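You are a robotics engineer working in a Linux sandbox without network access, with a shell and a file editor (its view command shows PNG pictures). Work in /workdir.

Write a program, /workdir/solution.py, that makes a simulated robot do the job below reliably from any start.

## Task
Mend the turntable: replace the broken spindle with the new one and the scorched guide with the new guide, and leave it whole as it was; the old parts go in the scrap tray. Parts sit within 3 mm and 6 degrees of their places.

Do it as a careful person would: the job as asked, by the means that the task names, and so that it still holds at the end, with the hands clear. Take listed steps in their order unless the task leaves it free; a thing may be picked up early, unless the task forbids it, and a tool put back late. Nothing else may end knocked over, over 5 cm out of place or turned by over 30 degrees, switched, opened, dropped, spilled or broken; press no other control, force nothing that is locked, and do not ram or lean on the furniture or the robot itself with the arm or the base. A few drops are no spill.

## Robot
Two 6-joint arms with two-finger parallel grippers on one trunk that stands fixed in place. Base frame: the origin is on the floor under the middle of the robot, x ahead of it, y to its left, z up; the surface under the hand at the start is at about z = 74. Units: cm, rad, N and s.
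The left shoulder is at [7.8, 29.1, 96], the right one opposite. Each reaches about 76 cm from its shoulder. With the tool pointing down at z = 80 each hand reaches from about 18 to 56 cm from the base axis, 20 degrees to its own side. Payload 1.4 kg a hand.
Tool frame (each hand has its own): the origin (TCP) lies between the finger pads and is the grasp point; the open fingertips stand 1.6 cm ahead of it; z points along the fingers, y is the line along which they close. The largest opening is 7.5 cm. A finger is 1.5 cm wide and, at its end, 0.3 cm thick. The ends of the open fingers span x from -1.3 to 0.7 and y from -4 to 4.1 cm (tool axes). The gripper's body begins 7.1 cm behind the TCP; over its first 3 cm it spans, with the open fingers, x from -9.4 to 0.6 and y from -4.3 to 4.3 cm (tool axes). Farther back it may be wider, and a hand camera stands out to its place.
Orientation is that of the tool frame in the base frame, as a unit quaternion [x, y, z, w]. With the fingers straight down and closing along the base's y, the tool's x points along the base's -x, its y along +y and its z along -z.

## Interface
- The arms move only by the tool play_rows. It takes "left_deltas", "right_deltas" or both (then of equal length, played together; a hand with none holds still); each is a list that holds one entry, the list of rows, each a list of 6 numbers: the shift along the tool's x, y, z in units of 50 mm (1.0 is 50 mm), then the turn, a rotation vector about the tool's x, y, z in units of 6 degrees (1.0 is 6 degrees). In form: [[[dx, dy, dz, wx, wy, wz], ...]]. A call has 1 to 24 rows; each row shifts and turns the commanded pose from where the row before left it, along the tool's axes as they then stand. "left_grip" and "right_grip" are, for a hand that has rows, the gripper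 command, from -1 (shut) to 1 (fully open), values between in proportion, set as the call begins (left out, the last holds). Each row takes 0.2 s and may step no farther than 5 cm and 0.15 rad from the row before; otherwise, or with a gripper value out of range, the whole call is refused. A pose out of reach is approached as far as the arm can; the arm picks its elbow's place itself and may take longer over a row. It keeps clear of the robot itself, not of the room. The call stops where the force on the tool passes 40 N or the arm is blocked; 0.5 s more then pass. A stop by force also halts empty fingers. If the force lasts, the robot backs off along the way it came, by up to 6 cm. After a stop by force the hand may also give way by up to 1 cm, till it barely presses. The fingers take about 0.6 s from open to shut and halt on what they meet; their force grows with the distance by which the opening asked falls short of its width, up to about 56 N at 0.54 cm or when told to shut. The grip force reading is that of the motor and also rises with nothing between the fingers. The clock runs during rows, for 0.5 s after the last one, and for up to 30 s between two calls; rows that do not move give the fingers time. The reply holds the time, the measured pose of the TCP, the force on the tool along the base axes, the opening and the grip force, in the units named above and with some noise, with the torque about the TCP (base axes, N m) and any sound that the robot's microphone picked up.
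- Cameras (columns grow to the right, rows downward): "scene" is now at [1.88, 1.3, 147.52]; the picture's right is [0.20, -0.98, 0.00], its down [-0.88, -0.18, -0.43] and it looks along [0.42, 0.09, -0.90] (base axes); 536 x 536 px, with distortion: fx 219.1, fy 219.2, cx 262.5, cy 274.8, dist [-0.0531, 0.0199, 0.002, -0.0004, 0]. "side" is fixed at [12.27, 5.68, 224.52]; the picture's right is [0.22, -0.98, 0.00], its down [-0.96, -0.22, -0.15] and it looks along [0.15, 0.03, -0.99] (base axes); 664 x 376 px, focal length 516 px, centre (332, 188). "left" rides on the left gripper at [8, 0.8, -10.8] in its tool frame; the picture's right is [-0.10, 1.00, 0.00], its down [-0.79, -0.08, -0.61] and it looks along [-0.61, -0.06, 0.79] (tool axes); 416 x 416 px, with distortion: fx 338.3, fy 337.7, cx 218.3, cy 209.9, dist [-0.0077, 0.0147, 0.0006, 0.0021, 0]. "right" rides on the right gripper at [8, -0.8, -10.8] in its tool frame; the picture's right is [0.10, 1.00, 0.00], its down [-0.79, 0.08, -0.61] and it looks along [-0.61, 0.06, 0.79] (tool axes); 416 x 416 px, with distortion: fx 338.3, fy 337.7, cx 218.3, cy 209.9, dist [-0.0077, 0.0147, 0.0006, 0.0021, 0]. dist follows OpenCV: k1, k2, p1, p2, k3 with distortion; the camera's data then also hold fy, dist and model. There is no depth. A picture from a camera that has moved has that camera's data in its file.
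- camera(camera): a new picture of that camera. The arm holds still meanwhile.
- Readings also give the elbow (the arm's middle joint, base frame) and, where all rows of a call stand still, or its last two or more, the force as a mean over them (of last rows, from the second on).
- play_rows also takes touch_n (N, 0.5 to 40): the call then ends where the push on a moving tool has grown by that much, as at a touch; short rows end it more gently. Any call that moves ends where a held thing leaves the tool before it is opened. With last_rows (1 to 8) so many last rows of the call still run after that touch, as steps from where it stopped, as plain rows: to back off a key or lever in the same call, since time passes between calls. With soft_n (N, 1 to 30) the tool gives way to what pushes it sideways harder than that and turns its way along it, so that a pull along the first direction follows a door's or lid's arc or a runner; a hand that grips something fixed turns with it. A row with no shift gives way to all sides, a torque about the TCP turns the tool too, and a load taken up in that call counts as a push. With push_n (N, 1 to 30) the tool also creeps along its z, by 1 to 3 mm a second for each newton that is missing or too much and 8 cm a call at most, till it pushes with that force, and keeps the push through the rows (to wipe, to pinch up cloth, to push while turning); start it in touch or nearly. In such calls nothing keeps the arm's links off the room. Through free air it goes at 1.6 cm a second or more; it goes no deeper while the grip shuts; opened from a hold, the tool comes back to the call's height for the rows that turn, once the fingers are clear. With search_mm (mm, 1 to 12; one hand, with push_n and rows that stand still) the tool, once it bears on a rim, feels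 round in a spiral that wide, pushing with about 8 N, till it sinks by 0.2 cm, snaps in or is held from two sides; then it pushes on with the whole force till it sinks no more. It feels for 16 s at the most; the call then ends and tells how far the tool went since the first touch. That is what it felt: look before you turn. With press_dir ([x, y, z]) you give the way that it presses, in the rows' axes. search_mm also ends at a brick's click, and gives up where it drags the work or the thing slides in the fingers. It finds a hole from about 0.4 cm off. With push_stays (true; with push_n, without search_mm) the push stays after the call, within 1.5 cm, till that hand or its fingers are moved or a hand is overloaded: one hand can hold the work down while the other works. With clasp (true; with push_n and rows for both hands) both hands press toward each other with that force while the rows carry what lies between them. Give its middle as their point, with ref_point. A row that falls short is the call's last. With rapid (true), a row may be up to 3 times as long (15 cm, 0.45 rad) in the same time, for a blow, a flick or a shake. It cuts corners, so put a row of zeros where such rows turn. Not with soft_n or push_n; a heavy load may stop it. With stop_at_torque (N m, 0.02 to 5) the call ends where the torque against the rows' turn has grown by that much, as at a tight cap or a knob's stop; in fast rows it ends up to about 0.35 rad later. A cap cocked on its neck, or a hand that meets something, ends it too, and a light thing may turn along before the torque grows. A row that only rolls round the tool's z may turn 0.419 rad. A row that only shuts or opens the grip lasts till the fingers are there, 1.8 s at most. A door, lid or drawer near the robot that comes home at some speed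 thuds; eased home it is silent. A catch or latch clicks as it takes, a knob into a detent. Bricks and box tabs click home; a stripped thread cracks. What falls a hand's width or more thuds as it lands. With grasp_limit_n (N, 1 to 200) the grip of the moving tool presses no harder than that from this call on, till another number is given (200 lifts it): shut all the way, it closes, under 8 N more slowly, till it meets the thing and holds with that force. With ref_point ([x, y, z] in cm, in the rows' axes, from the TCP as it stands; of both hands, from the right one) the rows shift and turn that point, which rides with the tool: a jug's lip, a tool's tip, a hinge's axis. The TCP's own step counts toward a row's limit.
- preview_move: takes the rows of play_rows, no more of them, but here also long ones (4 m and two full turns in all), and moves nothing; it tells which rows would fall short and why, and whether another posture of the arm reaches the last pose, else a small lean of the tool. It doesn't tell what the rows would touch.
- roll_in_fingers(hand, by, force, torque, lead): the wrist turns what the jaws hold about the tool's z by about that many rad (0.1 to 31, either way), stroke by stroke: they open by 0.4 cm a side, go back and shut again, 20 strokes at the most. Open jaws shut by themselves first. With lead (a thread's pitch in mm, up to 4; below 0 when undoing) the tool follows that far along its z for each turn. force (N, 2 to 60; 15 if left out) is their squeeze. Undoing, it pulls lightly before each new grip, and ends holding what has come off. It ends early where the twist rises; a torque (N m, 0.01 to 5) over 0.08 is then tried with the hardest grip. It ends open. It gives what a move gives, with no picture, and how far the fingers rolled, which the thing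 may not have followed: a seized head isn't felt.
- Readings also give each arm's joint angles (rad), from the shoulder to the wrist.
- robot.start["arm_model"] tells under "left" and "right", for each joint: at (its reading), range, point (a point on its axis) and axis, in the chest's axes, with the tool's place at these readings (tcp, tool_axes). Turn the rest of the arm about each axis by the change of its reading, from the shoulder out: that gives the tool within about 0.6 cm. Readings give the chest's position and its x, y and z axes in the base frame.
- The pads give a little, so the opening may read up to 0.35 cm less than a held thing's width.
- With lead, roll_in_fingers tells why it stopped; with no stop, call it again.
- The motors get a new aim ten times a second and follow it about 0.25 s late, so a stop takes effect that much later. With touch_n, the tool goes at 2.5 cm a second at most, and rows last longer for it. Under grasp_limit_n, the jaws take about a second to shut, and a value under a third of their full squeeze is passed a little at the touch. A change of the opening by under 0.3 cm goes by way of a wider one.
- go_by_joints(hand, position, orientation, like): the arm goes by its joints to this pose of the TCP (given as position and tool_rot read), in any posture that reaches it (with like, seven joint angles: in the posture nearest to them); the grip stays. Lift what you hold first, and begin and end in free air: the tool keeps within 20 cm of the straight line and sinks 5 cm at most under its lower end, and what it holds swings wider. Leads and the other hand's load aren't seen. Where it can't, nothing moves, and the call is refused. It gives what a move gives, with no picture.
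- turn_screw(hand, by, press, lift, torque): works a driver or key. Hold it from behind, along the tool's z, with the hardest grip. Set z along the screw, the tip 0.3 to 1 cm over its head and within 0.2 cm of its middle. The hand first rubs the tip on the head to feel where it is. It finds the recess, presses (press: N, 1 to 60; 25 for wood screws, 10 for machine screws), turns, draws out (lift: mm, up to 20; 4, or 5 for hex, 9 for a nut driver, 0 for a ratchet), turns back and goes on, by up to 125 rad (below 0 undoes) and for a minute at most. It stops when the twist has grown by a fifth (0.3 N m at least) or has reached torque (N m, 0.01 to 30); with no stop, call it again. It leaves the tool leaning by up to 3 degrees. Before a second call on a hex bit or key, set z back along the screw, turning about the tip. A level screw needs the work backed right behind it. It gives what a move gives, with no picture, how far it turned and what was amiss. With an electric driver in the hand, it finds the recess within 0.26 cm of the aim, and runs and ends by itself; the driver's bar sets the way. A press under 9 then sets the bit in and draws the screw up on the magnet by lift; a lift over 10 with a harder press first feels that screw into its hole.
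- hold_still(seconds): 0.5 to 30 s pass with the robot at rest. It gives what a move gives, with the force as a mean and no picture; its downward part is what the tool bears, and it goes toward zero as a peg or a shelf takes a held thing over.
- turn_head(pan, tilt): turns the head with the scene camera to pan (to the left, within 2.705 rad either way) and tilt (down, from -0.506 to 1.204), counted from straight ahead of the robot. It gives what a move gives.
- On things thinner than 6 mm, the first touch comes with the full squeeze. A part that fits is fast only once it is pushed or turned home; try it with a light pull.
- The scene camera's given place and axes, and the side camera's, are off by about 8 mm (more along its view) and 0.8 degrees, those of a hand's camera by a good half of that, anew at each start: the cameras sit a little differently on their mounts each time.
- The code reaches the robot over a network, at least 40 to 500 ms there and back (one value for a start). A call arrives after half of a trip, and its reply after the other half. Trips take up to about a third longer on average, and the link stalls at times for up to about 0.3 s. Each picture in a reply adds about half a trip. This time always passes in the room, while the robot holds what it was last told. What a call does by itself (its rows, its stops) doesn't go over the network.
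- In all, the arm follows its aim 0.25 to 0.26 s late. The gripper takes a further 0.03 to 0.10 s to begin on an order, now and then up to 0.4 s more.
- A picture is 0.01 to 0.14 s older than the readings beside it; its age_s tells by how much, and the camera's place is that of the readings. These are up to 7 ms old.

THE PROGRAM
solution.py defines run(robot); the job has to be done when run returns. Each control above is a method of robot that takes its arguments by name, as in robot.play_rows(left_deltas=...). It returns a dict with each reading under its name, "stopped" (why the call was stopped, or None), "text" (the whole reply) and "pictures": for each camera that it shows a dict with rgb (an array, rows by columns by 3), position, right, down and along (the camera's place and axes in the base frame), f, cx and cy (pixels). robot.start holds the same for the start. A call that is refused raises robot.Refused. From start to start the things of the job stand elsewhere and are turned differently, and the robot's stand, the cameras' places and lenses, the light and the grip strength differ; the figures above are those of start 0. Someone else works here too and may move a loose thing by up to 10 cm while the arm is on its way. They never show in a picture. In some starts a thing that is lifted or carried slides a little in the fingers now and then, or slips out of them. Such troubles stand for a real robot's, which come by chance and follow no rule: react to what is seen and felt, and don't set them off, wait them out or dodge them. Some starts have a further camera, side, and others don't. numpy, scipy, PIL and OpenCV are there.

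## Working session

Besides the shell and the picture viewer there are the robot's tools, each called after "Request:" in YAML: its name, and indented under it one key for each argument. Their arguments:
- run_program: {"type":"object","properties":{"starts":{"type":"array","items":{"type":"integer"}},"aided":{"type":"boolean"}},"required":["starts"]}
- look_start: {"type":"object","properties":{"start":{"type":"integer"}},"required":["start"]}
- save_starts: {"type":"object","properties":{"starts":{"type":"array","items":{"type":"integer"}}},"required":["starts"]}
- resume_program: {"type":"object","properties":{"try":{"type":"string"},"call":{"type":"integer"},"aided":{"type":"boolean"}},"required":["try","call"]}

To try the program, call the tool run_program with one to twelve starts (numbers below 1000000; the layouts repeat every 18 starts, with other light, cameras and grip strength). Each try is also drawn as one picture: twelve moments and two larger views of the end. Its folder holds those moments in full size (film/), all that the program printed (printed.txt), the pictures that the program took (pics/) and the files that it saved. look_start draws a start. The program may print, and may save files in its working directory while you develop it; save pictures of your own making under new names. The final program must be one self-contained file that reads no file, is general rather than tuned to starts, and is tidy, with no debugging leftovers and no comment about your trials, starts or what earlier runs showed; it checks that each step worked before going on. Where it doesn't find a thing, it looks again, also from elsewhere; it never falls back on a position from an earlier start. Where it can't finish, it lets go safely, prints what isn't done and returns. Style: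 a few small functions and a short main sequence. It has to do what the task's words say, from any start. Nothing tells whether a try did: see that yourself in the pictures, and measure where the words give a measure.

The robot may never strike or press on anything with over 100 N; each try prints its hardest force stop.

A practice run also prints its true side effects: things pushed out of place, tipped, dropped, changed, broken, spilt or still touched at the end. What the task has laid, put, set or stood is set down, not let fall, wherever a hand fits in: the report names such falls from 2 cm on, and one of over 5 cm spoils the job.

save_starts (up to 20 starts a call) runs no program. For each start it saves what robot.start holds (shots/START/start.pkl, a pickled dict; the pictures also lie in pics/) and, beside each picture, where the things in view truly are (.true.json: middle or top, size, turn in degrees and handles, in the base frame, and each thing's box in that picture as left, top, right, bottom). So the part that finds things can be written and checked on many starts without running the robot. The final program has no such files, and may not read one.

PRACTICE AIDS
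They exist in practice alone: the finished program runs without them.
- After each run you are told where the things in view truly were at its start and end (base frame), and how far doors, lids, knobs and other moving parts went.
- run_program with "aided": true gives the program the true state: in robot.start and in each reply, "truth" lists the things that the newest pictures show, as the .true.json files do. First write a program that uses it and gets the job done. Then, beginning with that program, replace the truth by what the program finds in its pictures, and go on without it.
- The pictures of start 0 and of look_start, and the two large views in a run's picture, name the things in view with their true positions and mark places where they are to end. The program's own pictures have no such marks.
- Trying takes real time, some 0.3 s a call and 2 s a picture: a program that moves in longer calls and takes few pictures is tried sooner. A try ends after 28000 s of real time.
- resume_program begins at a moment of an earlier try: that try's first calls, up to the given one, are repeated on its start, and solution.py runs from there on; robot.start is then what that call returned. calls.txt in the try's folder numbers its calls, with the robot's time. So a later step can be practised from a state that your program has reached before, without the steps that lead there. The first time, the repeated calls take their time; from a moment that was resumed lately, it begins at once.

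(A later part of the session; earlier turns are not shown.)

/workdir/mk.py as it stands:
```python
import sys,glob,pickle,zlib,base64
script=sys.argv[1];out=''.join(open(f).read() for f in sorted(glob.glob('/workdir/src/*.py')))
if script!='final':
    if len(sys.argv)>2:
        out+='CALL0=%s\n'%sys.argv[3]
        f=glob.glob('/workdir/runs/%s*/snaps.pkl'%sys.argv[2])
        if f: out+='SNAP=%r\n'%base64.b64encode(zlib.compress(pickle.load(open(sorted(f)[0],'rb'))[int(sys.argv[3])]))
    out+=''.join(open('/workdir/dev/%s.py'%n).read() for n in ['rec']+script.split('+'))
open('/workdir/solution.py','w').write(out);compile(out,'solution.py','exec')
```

```bash
cd /workdir && cat src/h_things.py src/i_find.py
```

```text
# ---------------------------------------------------------------- the things of the job

PAD = np.array([0.0, 0.0, 0.6])
TIP_CORNERS = np.array([[0.69, 0.0, 1.39], [-0.39, 0.0, 1.39]])
PLATTER_SEAT, GUIDE_SEAT, SPINDLE_SEAT = up(3.27), up(0.35), up(1.45) @ turn("z", -np.pi / 2)
Grasp = namedtuple("Grasp", "tool opening widths cost")


def pinch(lean):
    """A tool that points down, leaning about its closing line, with its lowest corner at z = 0."""
    tool = turn("y", -rad(lean)) @ FINGERS_DOWN @ shift(-PAD)
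    return up(-apply(tool, TIP_CORNERS)[:, 2].min()) @ tool


def radial_grasps(angles, radius, z, leans, opening, widths, slant=0, cost=0.0):
    """Grasps that close along a radius, with the hand facing either way round."""
    places = [turn("z", rad(angle)) @ shift(radius, 0, z) @ turn("y", rad(slant)) for angle in angles]
    return [Grasp(place @ turn("z", rad(way)) @ pinch(lean), opening, widths, cost + (abs(lean - 12) / 60) ** 2)
            for place, way, lean in product(places, (90, -90), leans)]


def moved(grasps, *poses):
    return [grasp._replace(tool=pose @ grasp.tool) for pose in poses for grasp in grasps]


def glass_rim(eye, z, channel=DARK):
    """The platter shows a dark line along those parts of its rim that are seen about from above."""
    edges = outline(circle(12.19, z, 180), channel)
    rays = eye - edges.points
    slant = np.arctan2(-(rays * edges.points)[:, :2].sum(1) / 12.19, rays[:, 2])
    return only(edges, (slant > rad(-23)) & (slant < rad(32)))


class Base(Thing):
    """Its frame lies on the hub, 5 cm over the table, with x toward the back wall."""
    solids = (box((-15.3, 15.3), (-15.1, 15.1), (-5, 0.0)), box((14.5, 15.3), (-15.1, 15.1), (0, 4.6)),
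              box((-15.3, -9.3), (-15.1, 15.1), (-5, 0.4)), box((9.3, 15), (-15.1, 15.1), (-5, 0.4)),
              box((-15, 15), (9.3, 15.1), (-5, 0.4)), box((-15, 15), (-15.1, -9.3), (-5, 0.4)),
              box((-15, 15), (14.7, 15.1), (-5, 0.9)), box((-15, 15), (-15.1, -14.7), (-5, 0.9)),
              box((-13, 13), (-17.2, 17.2), (-5, -4.6)), box((21, 60), (-30, 38), (-5, 24)),
              box((-80, 80), (76, 120), (-5, 80)))
    rests, cell, distance, covered = spins(up(5), -45, 46, 3), 0.4, 46, True

    well = joined(outline(circle(9.27, 0.46, 120)[::-1], PALE), outline(circle(0.8, 0.16, 24), DARK),
                  outline(circle(0.2, 0.18, 10) + [0, -3.1, 0], RED))

    def shapes(self):
        return (self.shape if self.covered else lambda eye: self.well,)

    def shape(self, eye):
        """The front edge and the side rails, with the platter in its place."""
        parts = [outline([[-14.52, 14, 0.36], [-14.52, -14, 0.36]], PALE)]
        for side in (1, -1):
            for y, z in [(14.75, 0.89)] if eye[1] * side > 14.75 else [(14.75, 0.31), (15.0, 0.89)]:
                parts.append(outline([[14 * side, y * side, z], [-14 * side, y * side, z]], PALE))
        edges = joined(*parts)
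        through = edges.points + (eye - edges.points) * 2.8 / eye[2]
        return joined(only(edges, norm(through[:, :2], axis=1) > 12.7), glass_rim(eye, PLATTER_SEAT[2, 3]))


class Tray(Thing):
    solids = (box((-11.5, 11.5), (-12.5, 12.5), (-3, -2.6)),
              *(box((x - 0.25, x + 0.25), (-12.5, 12.5), (-3, 0)) for x in (-11.3, 11.3)),
              *(box((-11.5, 11.5), (y - 0.25, y + 0.25), (-3, 0)) for y in (-12.3, 12.3)))
    rests, cell, distance = spins(up(3), -90, 90, 3), 0.5, 40

    def shape(self, eye):
        return silhouette(eye, [corners(box((-11.5, 11.5), (-12.5, 12.5), (-3, 0)))], RED, 0.8)


class Block(Thing):
    solids = (cylinder(2.8, (-1.6, 0)),)
    rests, cell, distance = [up(1.6)], 0.15, 24

    def shape(self, eye):
        return joined(outline(circle(2.8, 0, 48), ANY), outline(circle(0.75, 0, 24), DARK))


class Part(Thing):
    """A thing to be carried: it has grasps, a force to hold it with and a weight."""
    weight, cell, hover, on_edge = 0.0, 0.15, 0.9, up(2.3)
    lift, entry, foot = 3.0, 0.0, np.eye(4)
    watchers, snug = ("holder", "helper"), (0, FULL_OPENING)
    failed, fallen = (), False

    def droop(self, opening):
        return 0.0

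    def has_its_colour(self, picture, pose):
        return True

    def come_to_rest(self):
        self.put(self.pose, spread(0.4, 3))

    def stances(self):
        """A flat part may also lie with one side up on something."""
        leaning = (up(self.radius * np.sin(angle)) @ turn("y", angle) @ rest
                   for angle in rad([12, 22]) for rest in self.rests[::8])
        return self.rests, [pose for lean in leaning for pose in spins(lean, 0, 360, 30)]

    def height(self, pose):
        """How far its frame lies over its lowest point at this pose."""
        return (self.balls[:, 3] - self.balls[:, :3] @ pose[2, :3]).max()

    def lying_at(self, place):
        """Its pose if it lay at another place as it does now."""
        return shift(place - self.point) @ up(self.height(self.pose)) @ self.pose


class Spindle(Part):
    """Its frame lies on top of the head, with x toward the lobe that has the red dot."""
    lobe = np.r_[circle(2.46, 0, 4, -0.39, 0.39), circle(2.66, -0.54, 4, -0.386, 0.386),
                 prism(np.array([[1, 0.8, 0], [1, -0.8, 0]]), 0.22)]
    pieces = [prism(circle(1.36, 0, 30), 0.22), prism(circle(0.64, 0, 16), 2.65), *three(lobe)]
    dot = np.array([1.82, 0, 0])
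    balls = np.r_[balls(np.concatenate(three([[2.1, 0.5, -0.2], [2.1, -0.5, -0.2], [1, 0, -0.2]])), 0.55),
                  balls([[0, 0, -0.3], [0, 0, -1.2], [0, 0, -2.1]], 0.65)]
    lying = up(1.95) @ turn("y", rad(-58))
    on_edge, on_head = up(2.2) @ turn("y", rad(-85)), turn("y", np.pi)
    rests = spins(up(2.78), 0, 120, 8) + spins(lying, 0, 360, 10)
    along_lobe = radial_grasps((0, 120, 240), 0.62, -1.0, range(-18, 43, 6), 5.6, (3.3, 4.5))
    across_lobes = radial_grasps([90], 0, -1.0, range(-54, 61, 6), 7.0, (4.6, 5.5), cost=0.25)
    by_stem = radial_grasps((30, 90, 150), 0, 1.0, range(-60, 61, 10), 3.2, (0.9, 1.6), cost=0.5)
    grasps = (along_lobe + moved(moved(across_lobes, shift(-0.4, 0, 0)), *spins(up(0), 0, 360, 120))
              + moved(by_stem, on_head))
    radius, distance, force, hover, entry = 2.7, 22, 25, 0.6, 1.3
    foot, watchers, seats = up(-2.65), ("holder",), [SPINDLE_SEAT]

    def shapes(self):
        return self.shape, partial(self.shape, channel=COLD), partial(self.shape, channel=ANY)

    def has_its_colour(self, picture, pose):
        return np.median(sample(picture.channels[RED], picture.locate(apply(pose, self.balls[None, :, :3])))) < 0.5

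    def stances(self):
        return self.rests, spins(self.on_head, 0, 120, 8)

    def shape(self, eye, channel=PALE):
        edges = silhouette(eye, self.pieces, channel, 0.2)
        return joined(edges, outline(circle(0.2, 0, 10) + self.dot, RED)) if eye[2] > 0.3 * norm(eye) else edges

    def orient(self, picture):
        spots = apply(self.pose, three(np.r_[circle(0.08, 0, 7), circle(0.45, 0, 7)] + self.dot))
        red = sample(picture.channels[RED], picture.locate(spots))
        marks = red[:, :8].mean(1) - red[:, 8:].max(1)
        if marks.max() > 0.2:
            self.spin(rad(120) * marks.argmax())
        return (marks.max() > 0.2) != (tilt(self.pose) > rad(150))


class BrokenSpindle(Spindle):
    grasps = [grasp._replace(widths=(0.7 * grasp.widths[0], grasp.widths[1])) for grasp in Spindle.grasps]

    def orient(self, picture):
        return super().orient(picture) or self.point[2] < TABLE_Z + 5

    def shape(self, eye, channel=DARK):
        """The ends of the two lobes without the dot are chipped, and so left out."""
        edges = super().shape(eye, channel)
        return only(edges, (norm(edges.points[:, :2], axis=1) < 2.1) | (edges.points[:, 0] > 0.5))


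class Guide(Part):
    """Its frame lies in the middle of the band, with x toward a wheel."""
    band = [prism(np.r_[circle(7.14, 0.4, 2, a, a + rad(12)), circle(7.52, 0.4, 2, a, a + rad(12))], 0.8)
            for a in rad(np.arange(0, 360, 12))]
    wheels = three(apply(turn("y", np.pi / 2), prism(circle(0.68, 8.27, 16), 0.55)))
    balls = np.r_[balls(circle(7.4, 0, 48), 0.45), balls(circle(7.8, 0, 3), 0.7)]
    rests, distance = spins(up(0.7), 0, 120, 4), 30
    grasps = radial_grasps([a for a in range(0, 360, 10) if 30 <= a % 120 <= 90], 7.33, -0.05, range(0, 37, 12),
                           1.9, (0.12, 0.9))
    radius, force = 8.3, 30

    def shapes(self):
        return self.shape, self.plain_shape

    def shape(self, eye):
        return joined(outline(circle(7.52, 0.4, 60), PALE, 1), outline(circle(7.14, 0.4, 60)[::-1], PALE, 1),
                      silhouette(eye, self.wheels, DARK, 0.2, self.band))

    def rim(self, eye):
        return circle(7.5, 0.4, 80)

    def plain_shape(self, eye, channel=ANY):
        return joined(silhouette(eye, self.band, channel, 0.8, self.wheels),
                      silhouette(eye, self.wheels, channel, 0.2, self.band))


class ScorchedGuide(Guide):
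    wheels, share = three(apply(turn("y", np.pi / 2), prism(circle(0.62, 8.2, 16), 0.5))), 0.55

    def shape(self, eye):
        return self.plain_shape(eye, WARM)


class Platter(Part):
    """Its frame lies level with the top of the rim. Its balls reach lower than it does, as it may droop."""
    solids = (cylinder(12.2, (-1.2, 0)), cylinder(11.6, (-2.3, -1.2)))
    balls = np.r_[balls(circle(11.0, -1.4, 36), 1.4), balls(circle(8.2, -2.1, 24), 1.4), balls(circle(2, -1.7, 6), 1.4)]
    lugs = np.concatenate(three(np.r_[circle(0.3, -2, 8), circle(0.5, -2, 16)] + [0, 2.05, 0]))
    rests, seats, distance, share, clear = [up(2.3)], [PLATTER_SEAT], 34, 0.75, True
    grasps = radial_grasps(range(0, 360, 20), 11.35, -1.5, range(0, 25, 12), 2.4, (0.2, 0.95), slant=30)
    radius, force, snug, weight, lift, watchers = 12.2, 200, (0.47, 0.72), 5.6, 4.2, ("helper",)

    def shapes(self):
        return self.shape, partial(self.shape, channel=ANY)

    def shape(self, eye, channel=DARK):
        return glass_rim(eye, 0, channel)

    def rim(self, eye):
        return self.shape(eye).points

    def orient(self, picture):
        """Over the table its lugs show as pale spots."""
        if self.point[2] < TABLE_Z + 4:
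            angles = rad(np.arange(-60, 60))
            spots = np.array([apply(self.pose @ turn("z", angle), self.lugs) for angle in angles])
            pale = sample(picture.channels[PALE], picture.locate(spots))
            self.spin(angles[np.clip(pale / np.median(pale), 0.9, 1.2).mean(1).argmax()])
        return True

    def come_to_rest(self):
        self.rests = [Platter.rests[0] @ turn("z", yaw(self.pose))]
        flat = shift(self.point[:2], TABLE_Z) @ self.rests[0]
        if near(self.pose, flat, 1.2, 10):
            self.put(flat, spread([0.5, 0.5, 0.15], [0.4, 0.4, 3]))
        else:
            super().come_to_rest()

    def height(self, pose):
        return super().height(pose) - 1.2

    def droop(self, opening):
        """The sloping rim wedges between the fingers: the wider they stay, the lower its far side hangs."""
        return rad(np.interp(opening, (0.4, 0.55, 0.7, 1.0), (-5, 0, 1.5, 13)))


# ---------------------------------------------------------------- finding things

SEARCH = ((0, 0), (0, -16), (0, 16), (14, 0), (-10, 0), (10, -30), (10, 30))
SURFACES = (TABLE_Z, TABLE_Z + 0.8, TABLE_Z + 5.1)
LOOSE, SURE = spread(0.6, 5), 0.85
VIEWS = ((1.0, 68, 0), (1.0, 60, 50), (1.0, 60, -50), (1.5, 75, 0), (1.2, 50, 100), (1.2, 50, -100))
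Match = namedtuple("Match", "fit pose doubt shape free")


def merit(match):
    return match.fit.count * match.fit.share * (0.8 if match.doubt is LOOSE else 1)


def take(picture, thing, match):
    thing.put(match.pose, match.doubt)
    return observe(picture, thing, match.shape, match.free) and thing.orient(picture)


class Finder(Bench):
    """Knows the things of the job and finds them with the hands' cameras."""

    def __init__(self, robot):
        super().__init__(robot)
        self.base, self.tray = self.add(Base, "base"), self.add(Tray, "scrap tray")
        self.block, self.platter = self.add(Block, "drilled block"), self.add(Platter, "glass platter")
        self.old_spindle, self.new_spindle = self.add(BrokenSpindle, "broken spindle"), self.add(Spindle, "new spindle")
        self.old_guide, self.new_guide = self.add(ScorchedGuide, "scorched guide"), self.add(Guide, "new guide")
        self.parts = [thing for thing in self.things if isinstance(thing, Part)]
        self.guess = Thing(self.belief, "guess")

    def see(self, picture, thing):
        """Whether the picture shows the thing about where it is believed to be."""
        covered = thing is self.base and self.base.covered
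        free = picture.free if covered else self.unhidden(picture, thing, thing.point[2] + 0.4)
        return thing.known and any(observe(picture, thing, shape, free) for shape in thing.shapes())

    def see_hub(self, picture):
        """Ties the picture to the base, and to the new spindle on it, which also shows through the platter."""
        base, spindle = self.base, self.new_spindle
        marks = [base, spindle] if not spindle.holder and norm(spindle.point - base.point) < 2 else [base]
        return any([self.see(picture, mark) for mark in marks])

    def is_possible(self, picture, part, seen_pose, surface):
        """A part has its colour, does not sink into the surface and is not the other part of its kind."""
        pose = picture.camera.pose @ seen_pose
        twins = [other for other in self.parts if other.known and other is not part and other.balls is part.balls]
        return (part.has_its_colour(picture, pose) and pose[2, 3] - part.height(pose) > surface - 0.8
                and all(norm(twin.point - pose[:3, 3]) > 3 for twin in twins))

    def matches(self, picture, thing, centre, reach, stance, surface):
        """For each of its shapes, where the picture best shows the thing resting on the surface, if it does."""
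        centre = np.r_[centre[:2], surface + stance[0][2, 3]]
        free = self.unhidden(picture, thing, centre[2] + 0.4)
        rests = [up(surface) @ rest for rest in stance]
        if thing not in self.parts:
            doubts = [spread([1.5, 1.5, 0.05], [0.1, 0.1, 4])]
        elif surface == TABLE_Z and stance is thing.rests:
            doubts = [spread([0.6, 0.6, 0.15], [1.5, 1.5, 5]), LOOSE]
        else:
            doubts = [LOOSE]

        def match(pose, doubt):
            self.guess.put(pose, doubt)
            return Match(measure(picture, self.guess, shape, free)[0], pose, doubt, shape, free)

        for shape in thing.shapes():
            poses = likely_poses(picture, free, shape, rests, centre, reach, thing.cell)
            best = max(starmap(match, product(poses, doubts)), key=merit)
            fit = best.fit
            if (fit.share > thing.share + 0.05 and fit.count > 0.3 * len(shape(inv(fit.pose)[:3, 3]).points)
                    and (thing not in self.parts or self.is_possible(picture, thing, fit.pose, surface))):
                yield best

    def spot(self, picture, thing, centre, reach, ways):
        """Takes the best match for the thing near the centre, for any of these stances and surfaces; or None."""
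        doubtful = []
        for match in chain.from_iterable(self.matches(picture, thing, centre, reach, *way) for way in ways):
            if match.fit.share < SURE:
                doubtful.append(match)
            elif take(picture, thing, match):
                return match
        return next((match for match in sorted(doubtful, key=merit)[::-1] if take(picture, thing, match)), None)

    def sighting(self, picture, part):
        """The pose of a level part as this picture alone shows it, or None."""
        self.guess.put(part.pose, spread(0.4, [0.5, 0.5, 4]))
        fit, _ = measure(picture, self.guess, part.shape, self.unhidden(picture, part, part.point[2] + 0.4))
        return picture.camera.pose @ fit.pose if fit.share > part.share - 0.1 and fit.count > 45 else None

    def views(self, arm, point, distance):
        """Pictures of a point from one side after another."""
        ready = bool(faces(arm, point, distance))
        if ready:
            yield self.look(arm)
        for farther, elevation, azimuth in VIEWS[ready:]:
            if self.face(arm, point, distance * farther, elevation, azimuth):
                yield self.look(arm)

    def confirm(self, arm, part):
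        """Whether further views bear out a doubtful match."""
        pictures = islice(self.views(arm, part.point, part.distance), 3)
        return sum(not self.see(picture, part) for picture in pictures) <= 1

    def identify(self, picture, thing, centre):
        """Whether the picture shows the thing, where it was or else on the table, the tray or the base."""
        known, pose = thing.known, thing.pose
        if thing not in self.parts:
            return self.see(picture, thing) or self.spot(picture, thing, centre, 18, [(thing.rests, TABLE_Z)])
        if norm(centre - self.base.point) < 12:
            self.see_hub(picture)
        if self.see(picture, thing) and thing.orient(picture):
            return True
        match = self.spot(picture, thing, centre, 18, product(thing.stances(), SURFACES if known else SURFACES[:1]))
        if match and (match.fit.share >= SURE or self.confirm(picture.camera.holder, thing)):
            return True
        thing.put(pose, LOOSE)
        thing.known = known
        return False

    def find(self, thing, point=None, arm=None, patience=len(SEARCH)):
        """Looks for a thing round the point or where it was last, then farther off."""
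        point = thing.point if point is None else point
        for count, (x, y) in enumerate(SEARCH[:patience]):
            place = point + [x, y, 0]
            looker = arm or (self.left if place[1] > self.base.point[1] + 3 else self.right)
            self.park(self.other(looker))
            distance = thing.distance + 12 * (count > 0 or not thing.known) * (thing.distance < 35)
            pictures = islice(self.views(looker, place, distance), 2 if count else 6)
            if any(self.identify(picture, thing, place) for picture in pictures):
                return True
            arm = None
        return False

    def require(self, thing, *where):
        if not self.find(thing, *where):
            raise GiveUp(f"the {thing.name} is not to be seen")

    def calibrate(self, arm):
        """Views of the base from several sides show how far the arm's readings are off."""
        self.park(self.other(arm))
        shown = filter(lambda picture: self.see(picture, self.base), self.views(arm, self.base.point, 40))
        if len(list(islice(shown, 3))) < 2:
            raise GiveUp(f"the {arm.side} camera does not show the base")

    def survey(self):
        """Finds all that stands on the table; the old parts are taken to be in their places."""
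        for arm in (self.left, self.right):
            self.look(arm)
        self.require(self.base, np.array([40, 0, TABLE_Z + 5]), self.left)
        self.platter.put(self.base.pose @ PLATTER_SEAT, spread(0.3, 1))
        self.calibrate(self.right)
        self.require(self.tray, apply(self.base.pose, [0, -30, -3]))
        self.find(self.block, apply(self.base.pose, [-12, -26, -3]), patience=1)
        self.require(self.new_spindle, apply(self.base.pose, [-14, -27, -3]))
        self.calibrate(self.left)
        self.require(self.new_guide, apply(self.base.pose, [0, 30, -4]))
        self.base.covered = False
        self.base.loosen(spread([0.15, 0.15, 0.03], [0, 0, 0.2]))
        seats = {self.platter: PLATTER_SEAT, self.old_guide: GUIDE_SEAT, self.old_spindle: SPINDLE_SEAT}
        for part, seat in seats.items():
            part.put(self.base.pose @ seat, spread([0.5, 0.5, 0.1], [0.5, 0.5, 2]))

    def free_place(self, arm, part, middle, wish):
        """Looks round the middle for the place nearest to the wish where the table is bare and the part has room."""
        grid = level_grid(np.r_[middle[:2], TABLE_Z], 36, 1.0)
        own = norm((grid - part.point)[..., :2], axis=2) < part.radius + 1
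        bare, room, wood = np.zeros(own.shape, np.uint8), np.zeros(own.shape), None
        for x, y in ((0, 0), (-8, 12), (10, 12), (16, -4), (-10, -4), (2, 20)):
            if (room > 1.8).sum() <= 10 and self.face(arm, middle + [x, y * arm.outward, 0], 48, 60):
                picture = self.look(arm)
                pixels = picture.locate(grid)
                seen = sample(self.unhidden(picture, part, TABLE_Z), pixels) > 0.99
                red, green, blue = cv2.split(np.log(sample(picture.channels[ANY], pixels) + 0.05))
                tint = np.dstack([red - blue, red - green, green / 3])
                wood = np.median(tint[seen & (norm(grid - middle, axis=2) < 15)], 0) if wood is None else wood
                bare[seen & (own | (norm(tint - wood, axis=2) < 0.2))] = 1
                room = cv2.distanceTransform(np.pad(bare, 1), cv2.DIST_L2, 5)[1:-1, 1:-1] - part.radius
        if room.max() <= 0:
            raise GiveUp(f"there is no room on the table for the {part.name}")
        places = grid[room >= min(1.8, room.max())]
        return places[norm(places[:, :2] - wish[:2], axis=1).argmin()]
```

```bash
cd /workdir && cat src/j_handle.py src/k_main.py
```

```text
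# ---------------------------------------------------------------- picking and placing

LEAST_ROOM = 0.12
SLIDES = (([0.05, 0.03, 0.05], [0.3, 0.6, 0.15]), ([0.3, 0.1, 0.3], [3, 6, 1]), ([0.6, 0.2, 0.6], [8, 18, 5]))
Plan = namedtuple("Plan", "arm grasp goal")


class Retry(Exception):
    """A step did not work and is to be begun again."""


def need(condition, trouble):
    if not condition:
        raise Retry(trouble)


def in_fingers(tool, cm, degrees):
    """Doubt about a part's pose, given along and about the axes of the tool that holds it."""
    slopes = adjoint(tool @ shift(PAD))
    return slopes @ spread(cm, degrees) @ slopes.T


def hand_fits(bench, arm, part, pose, grasp):
    """Whether the open hand has room at a part with this pose; toward the fingertips it needs less."""
    tool = pose @ grasp.tool
    hand = bench.arm_balls(arm, tool, hand_balls(grasp.opening))
    hand[:, 3] += np.minimum(0.1 * norm(hand[:, :3] - tool[:3, 3], axis=1), 1.3) - 0.35
    blocks_view = "holder" not in part.watchers and arm.outward * (tool[1, 3] - bench.base.point[1]) < -3
    return not blocks_view and bench.gap(arm, hand, [part, bench.other(arm)]) > 0


def carrying_way(bench, part, plan):
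    """Balls for the arm and its load at each pose of a free way from the part to its goal; empty if none."""
    hand = np.r_[hand_balls(plan.grasp.widths[1]), placed(inv(plan.grasp.tool), part.balls)]
    start, end = (up(part.lift) @ pose @ plan.grasp.tool for pose in (part.pose, plan.goal))
    way = bench.route(plan.arm, start, end, hand, [part, bench.other(plan.arm)])
    stations = [up(-part.lift) @ start, *way, up(-part.lift) @ end, up(3) @ end] if way else []
    return [bench.arm_balls(plan.arm, pose, hand) for pose in plan.arm.path(stations, 5.0)]


def watching_posts(bench, part, plan):
    """Poses from which the other hand's camera sees the part over the base, clear of the way that it comes."""
    helper, point, distance = bench.other(plan.arm), bench.base.point + UP, part.distance + 4
    way = np.concatenate(carrying_way(bench, part, plan))
    holder = bench.arm_balls(plan.arm, plan.goal @ plan.grasp.tool, hand_balls(0))
    present = [helper.pose] if faces(helper, point, distance) else []
    for view in chain(present, bench.viewpoints(helper, point, distance, 62)):
        eye = apply(view, helper.mount[:3, 3])
        edges = apply(plan.goal, part.rim(apply(inv(plan.goal), eye)))
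        rays = apply(inv(view @ helper.mount), edges + UP)
        if ((np.abs(rays[:, :2]) < 0.58 * rays[:, 2:]).all() and in_sight(eye, edges, holder) > 55
                and in_sight(eye, point[None], holder) and clearance(bench.arm_balls(helper, view), way) > 4):
            yield view


def ways_to_hold(bench, part, pose, goals, arms):
    """Arms and grasps that suit the pose and a goal: first those that leave the joints room and have not failed."""
    options = []
    turns = [norm(to_twist(inv(pose) @ goal)[3:]) for goal in goals]
    for (rank, arm), grasp in product(enumerate(arms), part.grasps):
        room = min(arm.room(pose @ grasp.tool), 0.5)
        if room > LEAST_ROOM and hand_fits(bench, arm, part, pose, grasp):
            cost = grasp.cost + 0.2 * rank + 0.15 * sum(near(pose @ grasp.tool, tool, 5, 30) for tool in part.failed)
            for goal, angle in zip(goals, turns):
                least = min(room, arm.room(goal @ grasp.tool))
                if least > LEAST_ROOM:
                    options.append((cost + 0.02 * angle - least, Plan(arm, grasp, goal)))
    plans = (plan for _, plan in sorted(options, key=lambda option: option[0]))
    return (plan for plan in plans if hand_fits(bench, plan.arm, part, plan.goal, plan.grasp))


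def make_plan(bench, part, goals, arms):
    plans = islice(ways_to_hold(bench, part, part.pose, goals, arms), 30)
    return next((plan for plan in plans if carrying_way(bench, part, plan)), None)


class Transfer:
    """One hand takes one part from where it lies to a goal."""

    def __init__(self, bench, part, plan):
        self.bench, self.part, self.plan = bench, part, plan
        self.origin, self.droop, self.begun = part.pose, 0.0, False
        self.arm, self.grasp, self.goal = plan
        self.helper, self.free_trim = bench.other(self.arm), self.arm.trim
        self.watchers = [self.arm if role == "holder" else self.helper for role in part.watchers]

    def holds(self):
        least, most = self.grasp.widths
        return self.part.holder is self.arm and least < self.arm.opening < most and self.arm.squeeze > 8

    def check(self):
        """Makes sure that the part is still held, and follows how it hangs."""
        need(self.holds(), "it is not between the fingers")
        part, tool, before = self.part, self.grasp.tool, self.droop
        self.droop = -np.sign(tool[:2, 1] @ tool[:2, 3]) * part.droop(self.arm.opening)
        part.anchor = shift(PAD) @ turn("x", self.droop - before) @ shift(-PAD) @ part.anchor

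    def post_helper(self):
        bench, helper = self.bench, self.helper
        posts = islice(watching_posts(bench, self.part, self.plan), 6 if helper in self.watchers else 0)
        if any(near(helper.pose, post, 0.01, 0.1) or bench.travel(helper, post) for post in posts):
            bench.see_hub(bench.look(helper))
        else:
            bench.park(helper)

    def reach(self):
        """Brings the open fingers round the part, looking on the way whether it is still there."""
        bench, arm, part, tool = self.bench, self.arm, self.part, self.grasp.tool
        arm.grip(self.grasp.opening)
        need(bench.travel(arm, part.pose @ tool @ up(-4.5)), "there is no way to it")
        for back in (1.8, 0):
            need(arm not in self.watchers or bench.see(bench.look(arm), part), "it has been moved")
            self.begun = True
            arm.settle(part.pose @ tool @ up(-back), 0.2, tries=3, step=0.6)
        need(near(arm.pose, part.pose @ tool, 0.6, 3), "the hand is blocked")

    def shut(self):
        """Shuts the fingers; their opening tells if they have gone too deep or not deep enough, and they try anew."""
        arm, part, (least, most) = self.arm, self.part, self.part.snug
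        arm.grip(0, part.force)
        for _ in range(4):
            if self.grasp.widths[0] < arm.opening < least:
                part.anchor = up(-0.22) @ part.anchor
            elif arm.opening > min(self.grasp.widths[1], most):
                part.anchor, least = up(0.35 if arm.opening > 1 else 0.18) @ part.anchor, 0
            else:
                return
            arm.grip(self.grasp.opening)
            arm.settle(part.pose @ self.grasp.tool, 0.1, tries=2, step=0.6)
            arm.grip(0, part.force)

    def pick(self):
        arm, part, tool = self.arm, self.part, self.grasp.tool
        self.reach()
        self.origin, self.free_trim = part.pose, arm.trim
        self.shut()
        start, opening = arm.pose, arm.opening
        caught = from_twist(to_twist(inv(start) @ part.pose @ tool) * [1, 0, 1, 0, 1, 0])
        part.put(start @ caught @ inv(tool), in_fingers(tool, [0.3, 0.1, 0.25], [3, 3, 1.3 if part.weight else 3]), arm)
        self.check()
        arm.load = (apply(part.local, -1.5 * UP), part.weight)
        for height in (0.6 * part.lift,) * bool(part.weight) + tuple(part.lift + np.arange(3)):
            self.move(up(height) @ self.origin, step=0.4)
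            need(not part.weight or arm.opening < opening + 0.09, "it sags in the fingers")
            if height >= part.lift and part.point[2] > self.origin[2, 3] + part.lift - 1:
                return
        raise Retry("it does not come loose")

    def watch(self, picture):
        """Sees how the part sits in the fingers, allowing for a slide if it is not where it was."""
        before = self.bench.belief.covariance.copy()
        for cm, degrees in SLIDES:
            self.part.loosen(in_fingers(inv(self.part.local), cm, degrees))
            if self.bench.see(picture, self.part):
                return True
        self.bench.belief.covariance = before
        return False

    def glance(self):
        if self.arm in self.watchers:
            self.watch(self.bench.look(self.arm))

    def move(self, pose, **options):
        self.arm.move(pose @ inv(self.part.local), **options)
        self.check()

    def carry(self, pose):
        arrived = self.bench.travel(self.arm, pose @ inv(self.part.local), 1.5 if self.part.weight else 2.0)
        self.check()
        need(arrived, "its way is blocked")

    def steer(self, goal):
        """Holds the part where the shoulder can swing it down onto the goal while the other joints stick."""
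        arm, part, goal = self.arm, self.part, goal @ self.part.foot
        for _ in range(8):
            foot = part.pose @ part.foot
            hover, landing = arm.swung(goal, goal[2, 3] + part.hover), arm.swung(foot, goal[2, 3])
            if near(landing, goal, 0.07, 1.5) and near(foot, hover, 0.35, 3):
                return
            pose = (arm.nudged(foot, hover[:3, 3]) if near(landing, goal, 0.6, 1.4) else hover) @ inv(part.foot)
            need(arm.room(pose @ inv(part.local)) > 0.02, "it sits askew in the fingers")
            self.move(pose, step=0.5)

    def align(self, seat):
        """Steers the part over its seat on the base by pictures that show both."""
        bench, seen = self.bench, 0
        for looker in islice(cycle(self.watchers[::-1]), 6):
            picture = bench.look(looker)
            bench.see_hub(picture)
            if self.watch(picture):
                seen += 1
                self.steer(up(self.part.entry) @ bench.base.pose @ seat)
            if seen == 3:
                break
        need(seen, "it is not to be seen in the fingers")

    def lower(self, goal):
        self.move(self.arm.swung(self.part.pose, goal[2, 3] - 0.2), step=0.25, press=1.0)

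    def set_down(self, goal):
        self.carry(up(self.part.lift) @ goal)
        self.glance()
        self.move(self.arm.swung(goal, goal[2, 3] + 1.2), step=0.5)
        self.lower(goal)

    def press_home(self, home):
        """Presses a part that has entered its socket till it snaps in: the deeper it is, the harder."""
        arm, part = self.arm, self.part
        for force, height in ((4, part.entry), (8, 0.5), (13, 0.5)):
            if part.point[2] < home[2, 3] + height:
                foot = arm.nudged(part.pose @ part.foot, (home @ part.foot)[:3, 3])
                self.move(foot @ inv(part.foot), step=0.25, press=force)
            if self.bench.snapped:
                return

    def insert(self, seat):
        """Tells whether the part has gone home; if not, it is lifted off again."""
        arm, part = self.arm, self.part
        self.align(seat)
        home = self.bench.base.pose @ seat
        self.lower(up(part.entry) @ home)
        if part.entry:
            self.press_home(home)
        if near(part.pose, home, 0.5 if part.entry else 0.7, 8):
            return True
        self.move(arm.nudged(part.pose, np.r_[part.point[:2], home[2, 3] + part.entry + part.hover]), step=0.25)
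        return False

    def release(self):
        """Lets the support take the part over, opens the fingers and draws them away."""
        arm, part, pose = self.arm, self.part, self.arm.pose
        if part.holder:
            part.fallen = not self.holds()
            part.come_to_rest()
            if part.fallen and norm(part.point[:2] - self.origin[:2, 3]) < 2:
                part.put(self.origin, LOOSE)
        if arm.load[1] or part.entry:
            arm.load, arm.trim = NO_LOAD, self.free_trim
            arm.move(pose, press=0)
        arm.grip(self.grasp.opening)
        arm.move(pose @ up(-2.5), up(3) @ pose @ up(-3.5), step=0.6)
        self.begun = False

    def let_go(self):
        """Puts a part that is still held back where it was taken from, and frees the hand."""
        if self.holds():
            with suppress(Retry):
                self.set_down(self.origin)
        if self.begun:
            self.release()

    def lay(self):
        self.bench.park(self.helper)
        self.pick()
        self.glance()
        self.set_down(self.goal)
        self.release()

    def fit(self):
        seat = min(self.part.seats, key=lambda seat: norm(to_twist(inv(self.goal) @ self.bench.base.pose @ seat)))
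        self.post_helper()
        self.pick()
        self.glance()
        self.carry(up(self.part.lift) @ self.goal)
        need(any(self.insert(seat) for _ in range(6)), "it does not go home")
        self.release()


# ---------------------------------------------------------------- the job

LEEWAYS = (0.15, 0.15, 0.16, 0.17, 0.18, 0.2, 0.22, 0.24, 0.24, 0.24, 0.24, 0.24)
GUIDE_LEEWAYS = (0.21, 0.22, 0.23, 0.24, 0.25, 0.26)
TRUST, GLASS_SHIFT = np.array([[0.15], [1.0]]), np.array([[0.28], [0.0]])


class Job(Finder):
    """The steps of the repair; each is repeated until the pictures show it done."""

    def bring(self, part, arrived, goals, arms, fitting=False):
        """Takes the part to one of the goals, by way of the bare table if no grasp suits both ends."""
        for leeway in LEEWAYS:
            self.require(part)
            if arrived(leeway):
                return
            poses = goals()
            plan = make_plan(self, part, poses, arms)
            transfer = Transfer(self, part, plan or self.plan_regrasp(part, poses, arms))
            try:
                if plan and fitting:
                    transfer.fit()
                else:
                    transfer.lay()
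            except Retry as trouble:
                print(f"{part.name}: {trouble}; trying again")
                part.failed += (transfer.origin @ transfer.grasp.tool,)
                part.loosen(spread(0.4, 3))
            finally:
                transfer.let_go()
        raise GiveUp(f"the {part.name} does not get to its place")

    def stopovers(self, part, goals, arms):
        """Lists of poses on the bare table that bring the part nearer to its goals, the most useful first."""
        def leading(poses, targets):
            good = np.array([any(ways_to_hold(self, part, pose, targets, arms)) for pose in poses])
            safe = good & np.roll(good, 1) & np.roll(good, -1)
            return list(compress(poses, safe if safe.any() else good))

        wish = apply(self.base.pose, [-12, 34 * arms[0].outward, -5])
        place = self.free_place(arms[0], part, wish, wish)
        stands = spins(shift(place) @ part.rests[0], 0, 360, 15)
        yield leading(stands, goals)
        if tilt(part.pose) > rad(20):
            turned = spins(part.lying_at(place), 0, 360, 15)
            yield leading(turned, goals)
            yield stands
            yield leading(turned, stands)
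            yield spins(shift(place) @ part.on_edge, 0, 360, 15)

    def plan_regrasp(self, part, goals, arms):
        for poses in self.stopovers(part, goals, arms):
            plan = make_plan(self, part, poses, arms)
            if plan:
                return plan
        raise GiveUp(f"no hand can take the {part.name}")

    def near_seat(self, part, pose, distance):
        return any(near(self.base.pose @ seat, pose, distance, 4) for seat in part.seats)

    def seated(self, part, leeway):
        """A part that snaps into a socket is centred by that."""
        centred = self.snapped if part.entry else norm(apply(inv(self.base.pose), part.point)[:2]) < leeway
        return centred and self.near_seat(part, part.pose, 0.5)

    def install(self, part, arms, arrived=None):
        def goals():
            return [self.base.pose @ seat for seat in part.seats]

        self.bring(part, arrived or partial(self.seated, part), goals, arms, fitting=True)

    def in_tray(self, part):
        self.require(self.tray)
        return (np.abs(apply(inv(self.tray.pose) @ part.pose, part.balls[:, :3])) < [11.3, 12.3, 3]).all()

    def scrap(self, part):
        """A part that has fallen into the tray is taken up again and set down, if a hand fits in."""
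        def goals():
            floor = self.tray.pose @ up(-2.6)
            rest = part.lying_at(floor[:3, 3]) if tilt(part.pose) > rad(40) else floor @ part.rests[0]
            return spins(rest, 0, 360, 15)

        self.bring(part, lambda _: self.in_tray(part), goals, [self.right, self.left])
        if part.fallen:
            with suppress(GiveUp):
                self.bring(part, lambda _: self.in_tray(part) and not part.fallen, goals, [self.right, self.left])

    def take_out(self, part):
        """Once an old part is off the base the work can go on; the tray is checked again at the end."""
        try:
            self.scrap(part)
        except GiveUp:
            if norm(part.point - self.base.point) < 20:
                raise

    def set_platter_aside(self):
        platter, guide = self.platter, self.new_guide

        def arrived(_):
            return platter.point[2] < TABLE_Z + 3 and norm(platter.point - guide.point) > platter.radius + 6

        def goals():
            place = self.free_place(self.left, platter, apply(self.base.pose, [0, 48, -5]), [38, 45])
            return spins(shift(place) @ platter.rests[0], 0, 360, 10)

        self.bring(platter, arrived, goals, [self.left])

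    def find_old_guide(self):
        """The new guide is to be turned as the old one is."""
        base, guide = self.base, self.old_guide
        pictures = filter(self.see_hub, self.views(self.right, base.point, 30))
        in_well = [(guide.rests, base.point[2] - 0.4)]
        if not any(self.spot(picture, guide, base.point, 1, in_well) for picture in pictures):
            self.require(guide)
        self.new_guide.seats = spins(GUIDE_SEAT @ turn("z", yaw(inv(base.pose) @ guide.pose)), 0, 360, 120)

    def replace_spindle(self):
        self.take_out(self.old_spindle)
        self.put_spindle_in()

    def put_spindle_in(self):
        self.install(self.new_spindle, [self.right, self.left])

    def replace_guide(self):
        self.take_out(self.old_guide)
        self.put_guide_in()

    def put_guide_in(self):
        """The platter must not lie on the guide or in its way."""
        self.new_guide.loosen(spread(0.4, 2))
        self.find(self.new_guide, patience=1)
        self.set_platter_aside()
        self.install(self.new_guide, [self.left, self.right])

    def misfits(self):
        """How far platter and guide lie off the spindle, from two sides: glass shifts things along a view."""
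        parts, ways, offsets = (self.platter, self.new_guide), [], []
        for arm in (self.right, self.left):
            for picture in islice(self.views(arm, self.base.point + 3 * UP, 38), 3):
                self.see_hub(picture)
                spindle, *poses = found = [self.sighting(picture, part) for part in (self.new_spindle, *parts)]
                if all(pose is not None for pose in found) and self.near_seat(self.new_guide, poses[1], 1.5):
                    way = turn("z", -heading(self.base.point - arm.camera.point))[:2, :2]
                    ways.extend(TRUST * way)
                    offsets.extend(TRUST * (way @ (poses - spindle)[:, :2, 3].T + GLASS_SHIFT))
                    break
        return norm(np.linalg.lstsq(ways, offsets, rcond=None)[0], axis=0) if ways else (np.inf, np.inf)

    def put_platter_back(self):
        """The platter may push the guide aside; then both are put in anew."""
        misfits = np.full(2, np.inf)

        def arrived(leeway):
            if self.platter.point[2] < self.base.point[2] + 2:
                return False
            misfits[:] = self.misfits()
            if not self.near_seat(self.platter, self.platter.pose, 0.6):
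                misfits[0] = np.inf
            return misfits[0] < min(leeway + 0.06, 0.25) or misfits[1] > guide_leeway

        for attempt, guide_leeway in enumerate(GUIDE_LEEWAYS):
            if attempt or not self.snapped:
                self.set_platter_aside()
                self.put_spindle_in()
                self.put_guide_in()
            self.install(self.platter, [self.left, self.right], arrived)
            if misfits[1] <= guide_leeway and self.snapped:
                return
        raise GiveUp("the platter keeps pushing the guide aside")

    def check_scrap(self):
        self.scrap(self.old_spindle)
        self.scrap(self.old_guide)

    def clear_hands(self):
        for arm in (self.left, self.right, self.left):
            self.park(arm)


def run(robot):
    job = Job(robot)
    to_do = {"find the things": job.survey,
             "take the platter off": job.set_platter_aside,
             "see how the old guide lies": job.find_old_guide,
             "replace the spindle": job.replace_spindle,
             "replace the guide": job.replace_guide,
             "put the platter back": job.put_platter_back,
             "check the scrap tray": job.check_scrap}
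    try:
        for name, step in list(to_do.items()):
            step()
            del to_do[name]
        print("The turntable is mended.")
    except GiveUp as reason:
        print(f"Stopped, as {reason}. Not done: {', '.join(to_do)}.")
    finally:
        job.clear_hands()
```

```bash
cd /workdir && python mk.py z0 && python -c "import solution" && cat dev/z0.py dev/rec.py | head -120 && cat dev/sm.py
```

```text
def main(r):
    b=Job(r);steps=[b.survey,b.set_platter_aside,b.find_old_guide,b.replace_spindle,b.replace_guide,b.put_platter_back,b.check_scrap,b.clear_hands]
    b.stage=0;restore(b)
    for i in range(b.stage,len(steps)):
        b.stage=i;dprint('=====',steps[i].__name__,len(r.log)-1);steps[i]()

import pickle, time
np.set_printoptions(precision=2, suppress=True, linewidth=190)
import builtins
_out=open('dbg.txt','w')
def dprint(*a): builtins.print(*a,file=_out,flush=True)
def print(*a): builtins.print(*a);dprint('>>',*a)
SNAP=globals().get('SNAP')
BENCH=[]
def plain(v): return isinstance(v,(np.ndarray,float,int,bool,str,np.generic,type(None))) or type(v) in (tuple,list) and all(map(plain,v))
def objects(b):
    O={'bench':b,'belief':b.belief}
    for a in (b.left,b.right):
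        O[a.side]=a
        for k,v in vars(a).items():
            if isinstance(v,Unknown): O[a.side+k]=v
    for t in b.things: O[t.name]=t
    return O
def snapshot(b):
    return pickle.dumps({n:{k:(('arm',v.side) if isinstance(v,Arm) else v) for k,v in vars(o).items() if (plain(v) or isinstance(v,Arm)) and k not in ('balls','solids','rests')} for n,o in objects(b).items()})
def restore(b):
    if not SNAP: return False
    import base64,zlib
    D=pickle.loads(zlib.decompress(base64.b64decode(SNAP)))
    for n,o in objects(b).items():
        for k,v in D.get(n,{}).items():
            if n=='belief':
                cur=getattr(o,k);cur[tuple(slice(0,m) for m in v.shape)]=v
            else: setattr(o,k,getattr(b,v[1]) if type(v) is tuple and len(v)==2 and isinstance(v[0],str) and v[0]=='arm' else v)
    return True
_binit=Bench.__init__
def binit(self,r): _binit(self,r);BENCH.append(self)
Bench.__init__=binit
class Rec:
    def __init__(s,r):
        s._r=r;s.start=dict(r.start);s.log=[('start',{},s.start)];s.Refused=r.Refused;s.last=r.start;s.truth={};s.note(r.start);s.snaps={};s.n0=globals().get('CALL0',0)
        if s.start['t']>1:
            if not SNAP:
                for h in ('left','right'): s.start.update(r.go_by_joints(hand=h,position=s.start[h+'_position'],orientation=s.start[h+'_tool_rot']));s.n0+=1
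            s.start['pictures']={h:r.camera(camera=h)['pictures'][h] for h in ('left','right')};s.n0+=2
        s.log+=[('none',{},{})]*s.n0
    def note(s,o): s.truth.update({t['name']:t for t in o.get('truth',[])})
    def snap(s):
        if BENCH: s.snaps[len(s.log)-1]=snapshot(BENCH[0])
    def __getattr__(s,n):
        def f(**k):
            o=getattr(s._r,n)(**k);s.log.append((n,k,o));s.last=o;s.note(o);return o
        return f
    def save(s):
        s.snap();pickle.dump(s.log,open('log.pkl','wb'));pickle.dump(s.snaps,open('snaps.pkl','wb'))
    def tr(s,*names):
        for t in s.last.get('truth',[]):
            if t['name'] in names: dprint('    TRUE',t['name'],t['centre'],'yaw',t['yaw'],'tilt',t['tilt'],t['foot_top_z'])
def run(robot):
    r=Rec(robot)
    try: main(r)
    except Exception as e:
        import traceback;dprint(traceback.format_exc());print('EXC',repr(e)[:200])
    finally: r.save()
DBG={'n':0,'obs':[]}
def pstr(P): return '%s yaw %.1f tilt %.1f'%(P[:3,3],np.degrees(yaw(P)),np.degrees(tilt(P)))
_measure,_observe,_look,_move=measure,observe,Arm.look,Arm.move
def measure(*a):
    out=_measure(*a);DBG['m']=out;return out
def observe(picture,thing,shape,free):
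    ok=_observe(picture,thing,shape,free);fit,(sl,prior,ch,post)=DBG['m'];E=shape(inv(fit.pose)[:3,3]);usual=shape==getattr(thing,'shape',shape)
    DBG['obs'].append(dict(n=picture.n,name=thing.name,ok=ok,fit=fit.pose,share=fit.share,cam=picture.camera.pose,pose=thing.pose,prior=prior,change=ch,pts=E.points,free=np.packbits(free>.5),usual=usual))
    tr={t['name']:t for t in picture.truth}.get(thing.name)
    b=BENCH[0];rel='rel %s'%apply(inv(b.base.pose),thing.point) if thing is not b.base and norm(thing.point-b.base.point)<9 else ''
    if thing.name!='fingers' and (usual or ok): dprint('   pic',picture.n,picture.camera.holder.side[0],thing.name,('OK' if ok else 'NO')+'*'*(not usual),'%.2f/%d chi %.0f'%(fit.share,fit.count,ch@inv(prior)@ch),pstr(thing.pose),rel,'TRUE %s %s %s'%(tr['centre'],tr['yaw'],tr['tilt']) if tr else '')
    return ok
def look_(self):
    p=_look(self);p.n=len(self.robot.log)-1;p.truth=self.robot.last.get('truth',[]);self.robot.last['cam']=self.camera.pose;self.robot.last['mount']=self.camera.local;self.robot.last['opening']=self.opening;self.robot.log[0][2]['obs']=DBG['obs'];return p
def move_(self,*g,**k):
    self.robot.snap();ok=_move(self,*g,**k);e=to_twist(self.pose@inv(g[-1]));o=self.robot.last
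    dprint('#%d t%.0f'%(len(self.robot.log)-1,o['t']),self.side[0],'to',g[-1][:3,3].round(1),'err',self.pose[:3,3]-g[-1][:3,3],np.degrees(e[3:]).round(1),'trim %.0f'%(abs(self.trim).max()*1e3),'Fz',o[self.side+'_contact_force'][2],'w',self.opening,k.get('press',''),'' if ok else 'STOP %s'%self.robot.log[-2][2].get('stopped'),o.get('heard') or '',*[l for l in o['text'].split('\n') if 'leant' in l])
    return ok
Arm.look,Arm.move=look_,move_
if 'Job' in globals():
    _mis,_sig=Job.misfits,Finder.sighting
    def mis(self):
        o=_mis(self);T=self.left.robot.truth;dprint('>> MISFIT',np.array(o),[T[n]['centre'] for n in ('glass platter','new guide') if n in T]);return o
    def sig(self,p,t):
        o=_sig(self,p,t);f=DBG['m'][0];dprint('   sight',p.n,t.name,'%.2f/%d'%(f.share,f.count),'NONE' if o is None else pstr(inv(self.base.pose)@o));return o
    Job.misfits,Finder.sighting=mis,sig
"""one line per run: calls per stage, platter grips"""
from u import *
import sys,re
for d in sorted(glob.glob('/workdir/runs/%s*'%sys.argv[1])):
    t=open(d+'/dbg.txt').read();n=[int(x) for x in re.findall(r'^===== \w+ (\d+)',t,re.M)];L=pickle.load(open(d+'/log.pkl','rb'))
    g=[(i,o['left_grip_width']) for i,(m,k,o) in enumerate(L) if k.get('left_grip')==-1 and k.get('grasp_limit_n')==200]
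    print(d.split('/')[-1],np.diff(n+[len(L)]),'grips',''.join(('>' if j and i-g[j-1][0]<6 else ' ')+'%.2f'%w for j,(i,w) in enumerate(g)),'leant',sum('leant' in o.get('text','') for m,k,o in L),'stops',t.count('STOP'),[o['heard'] for m,k,o in L if o.get('heard')])
```

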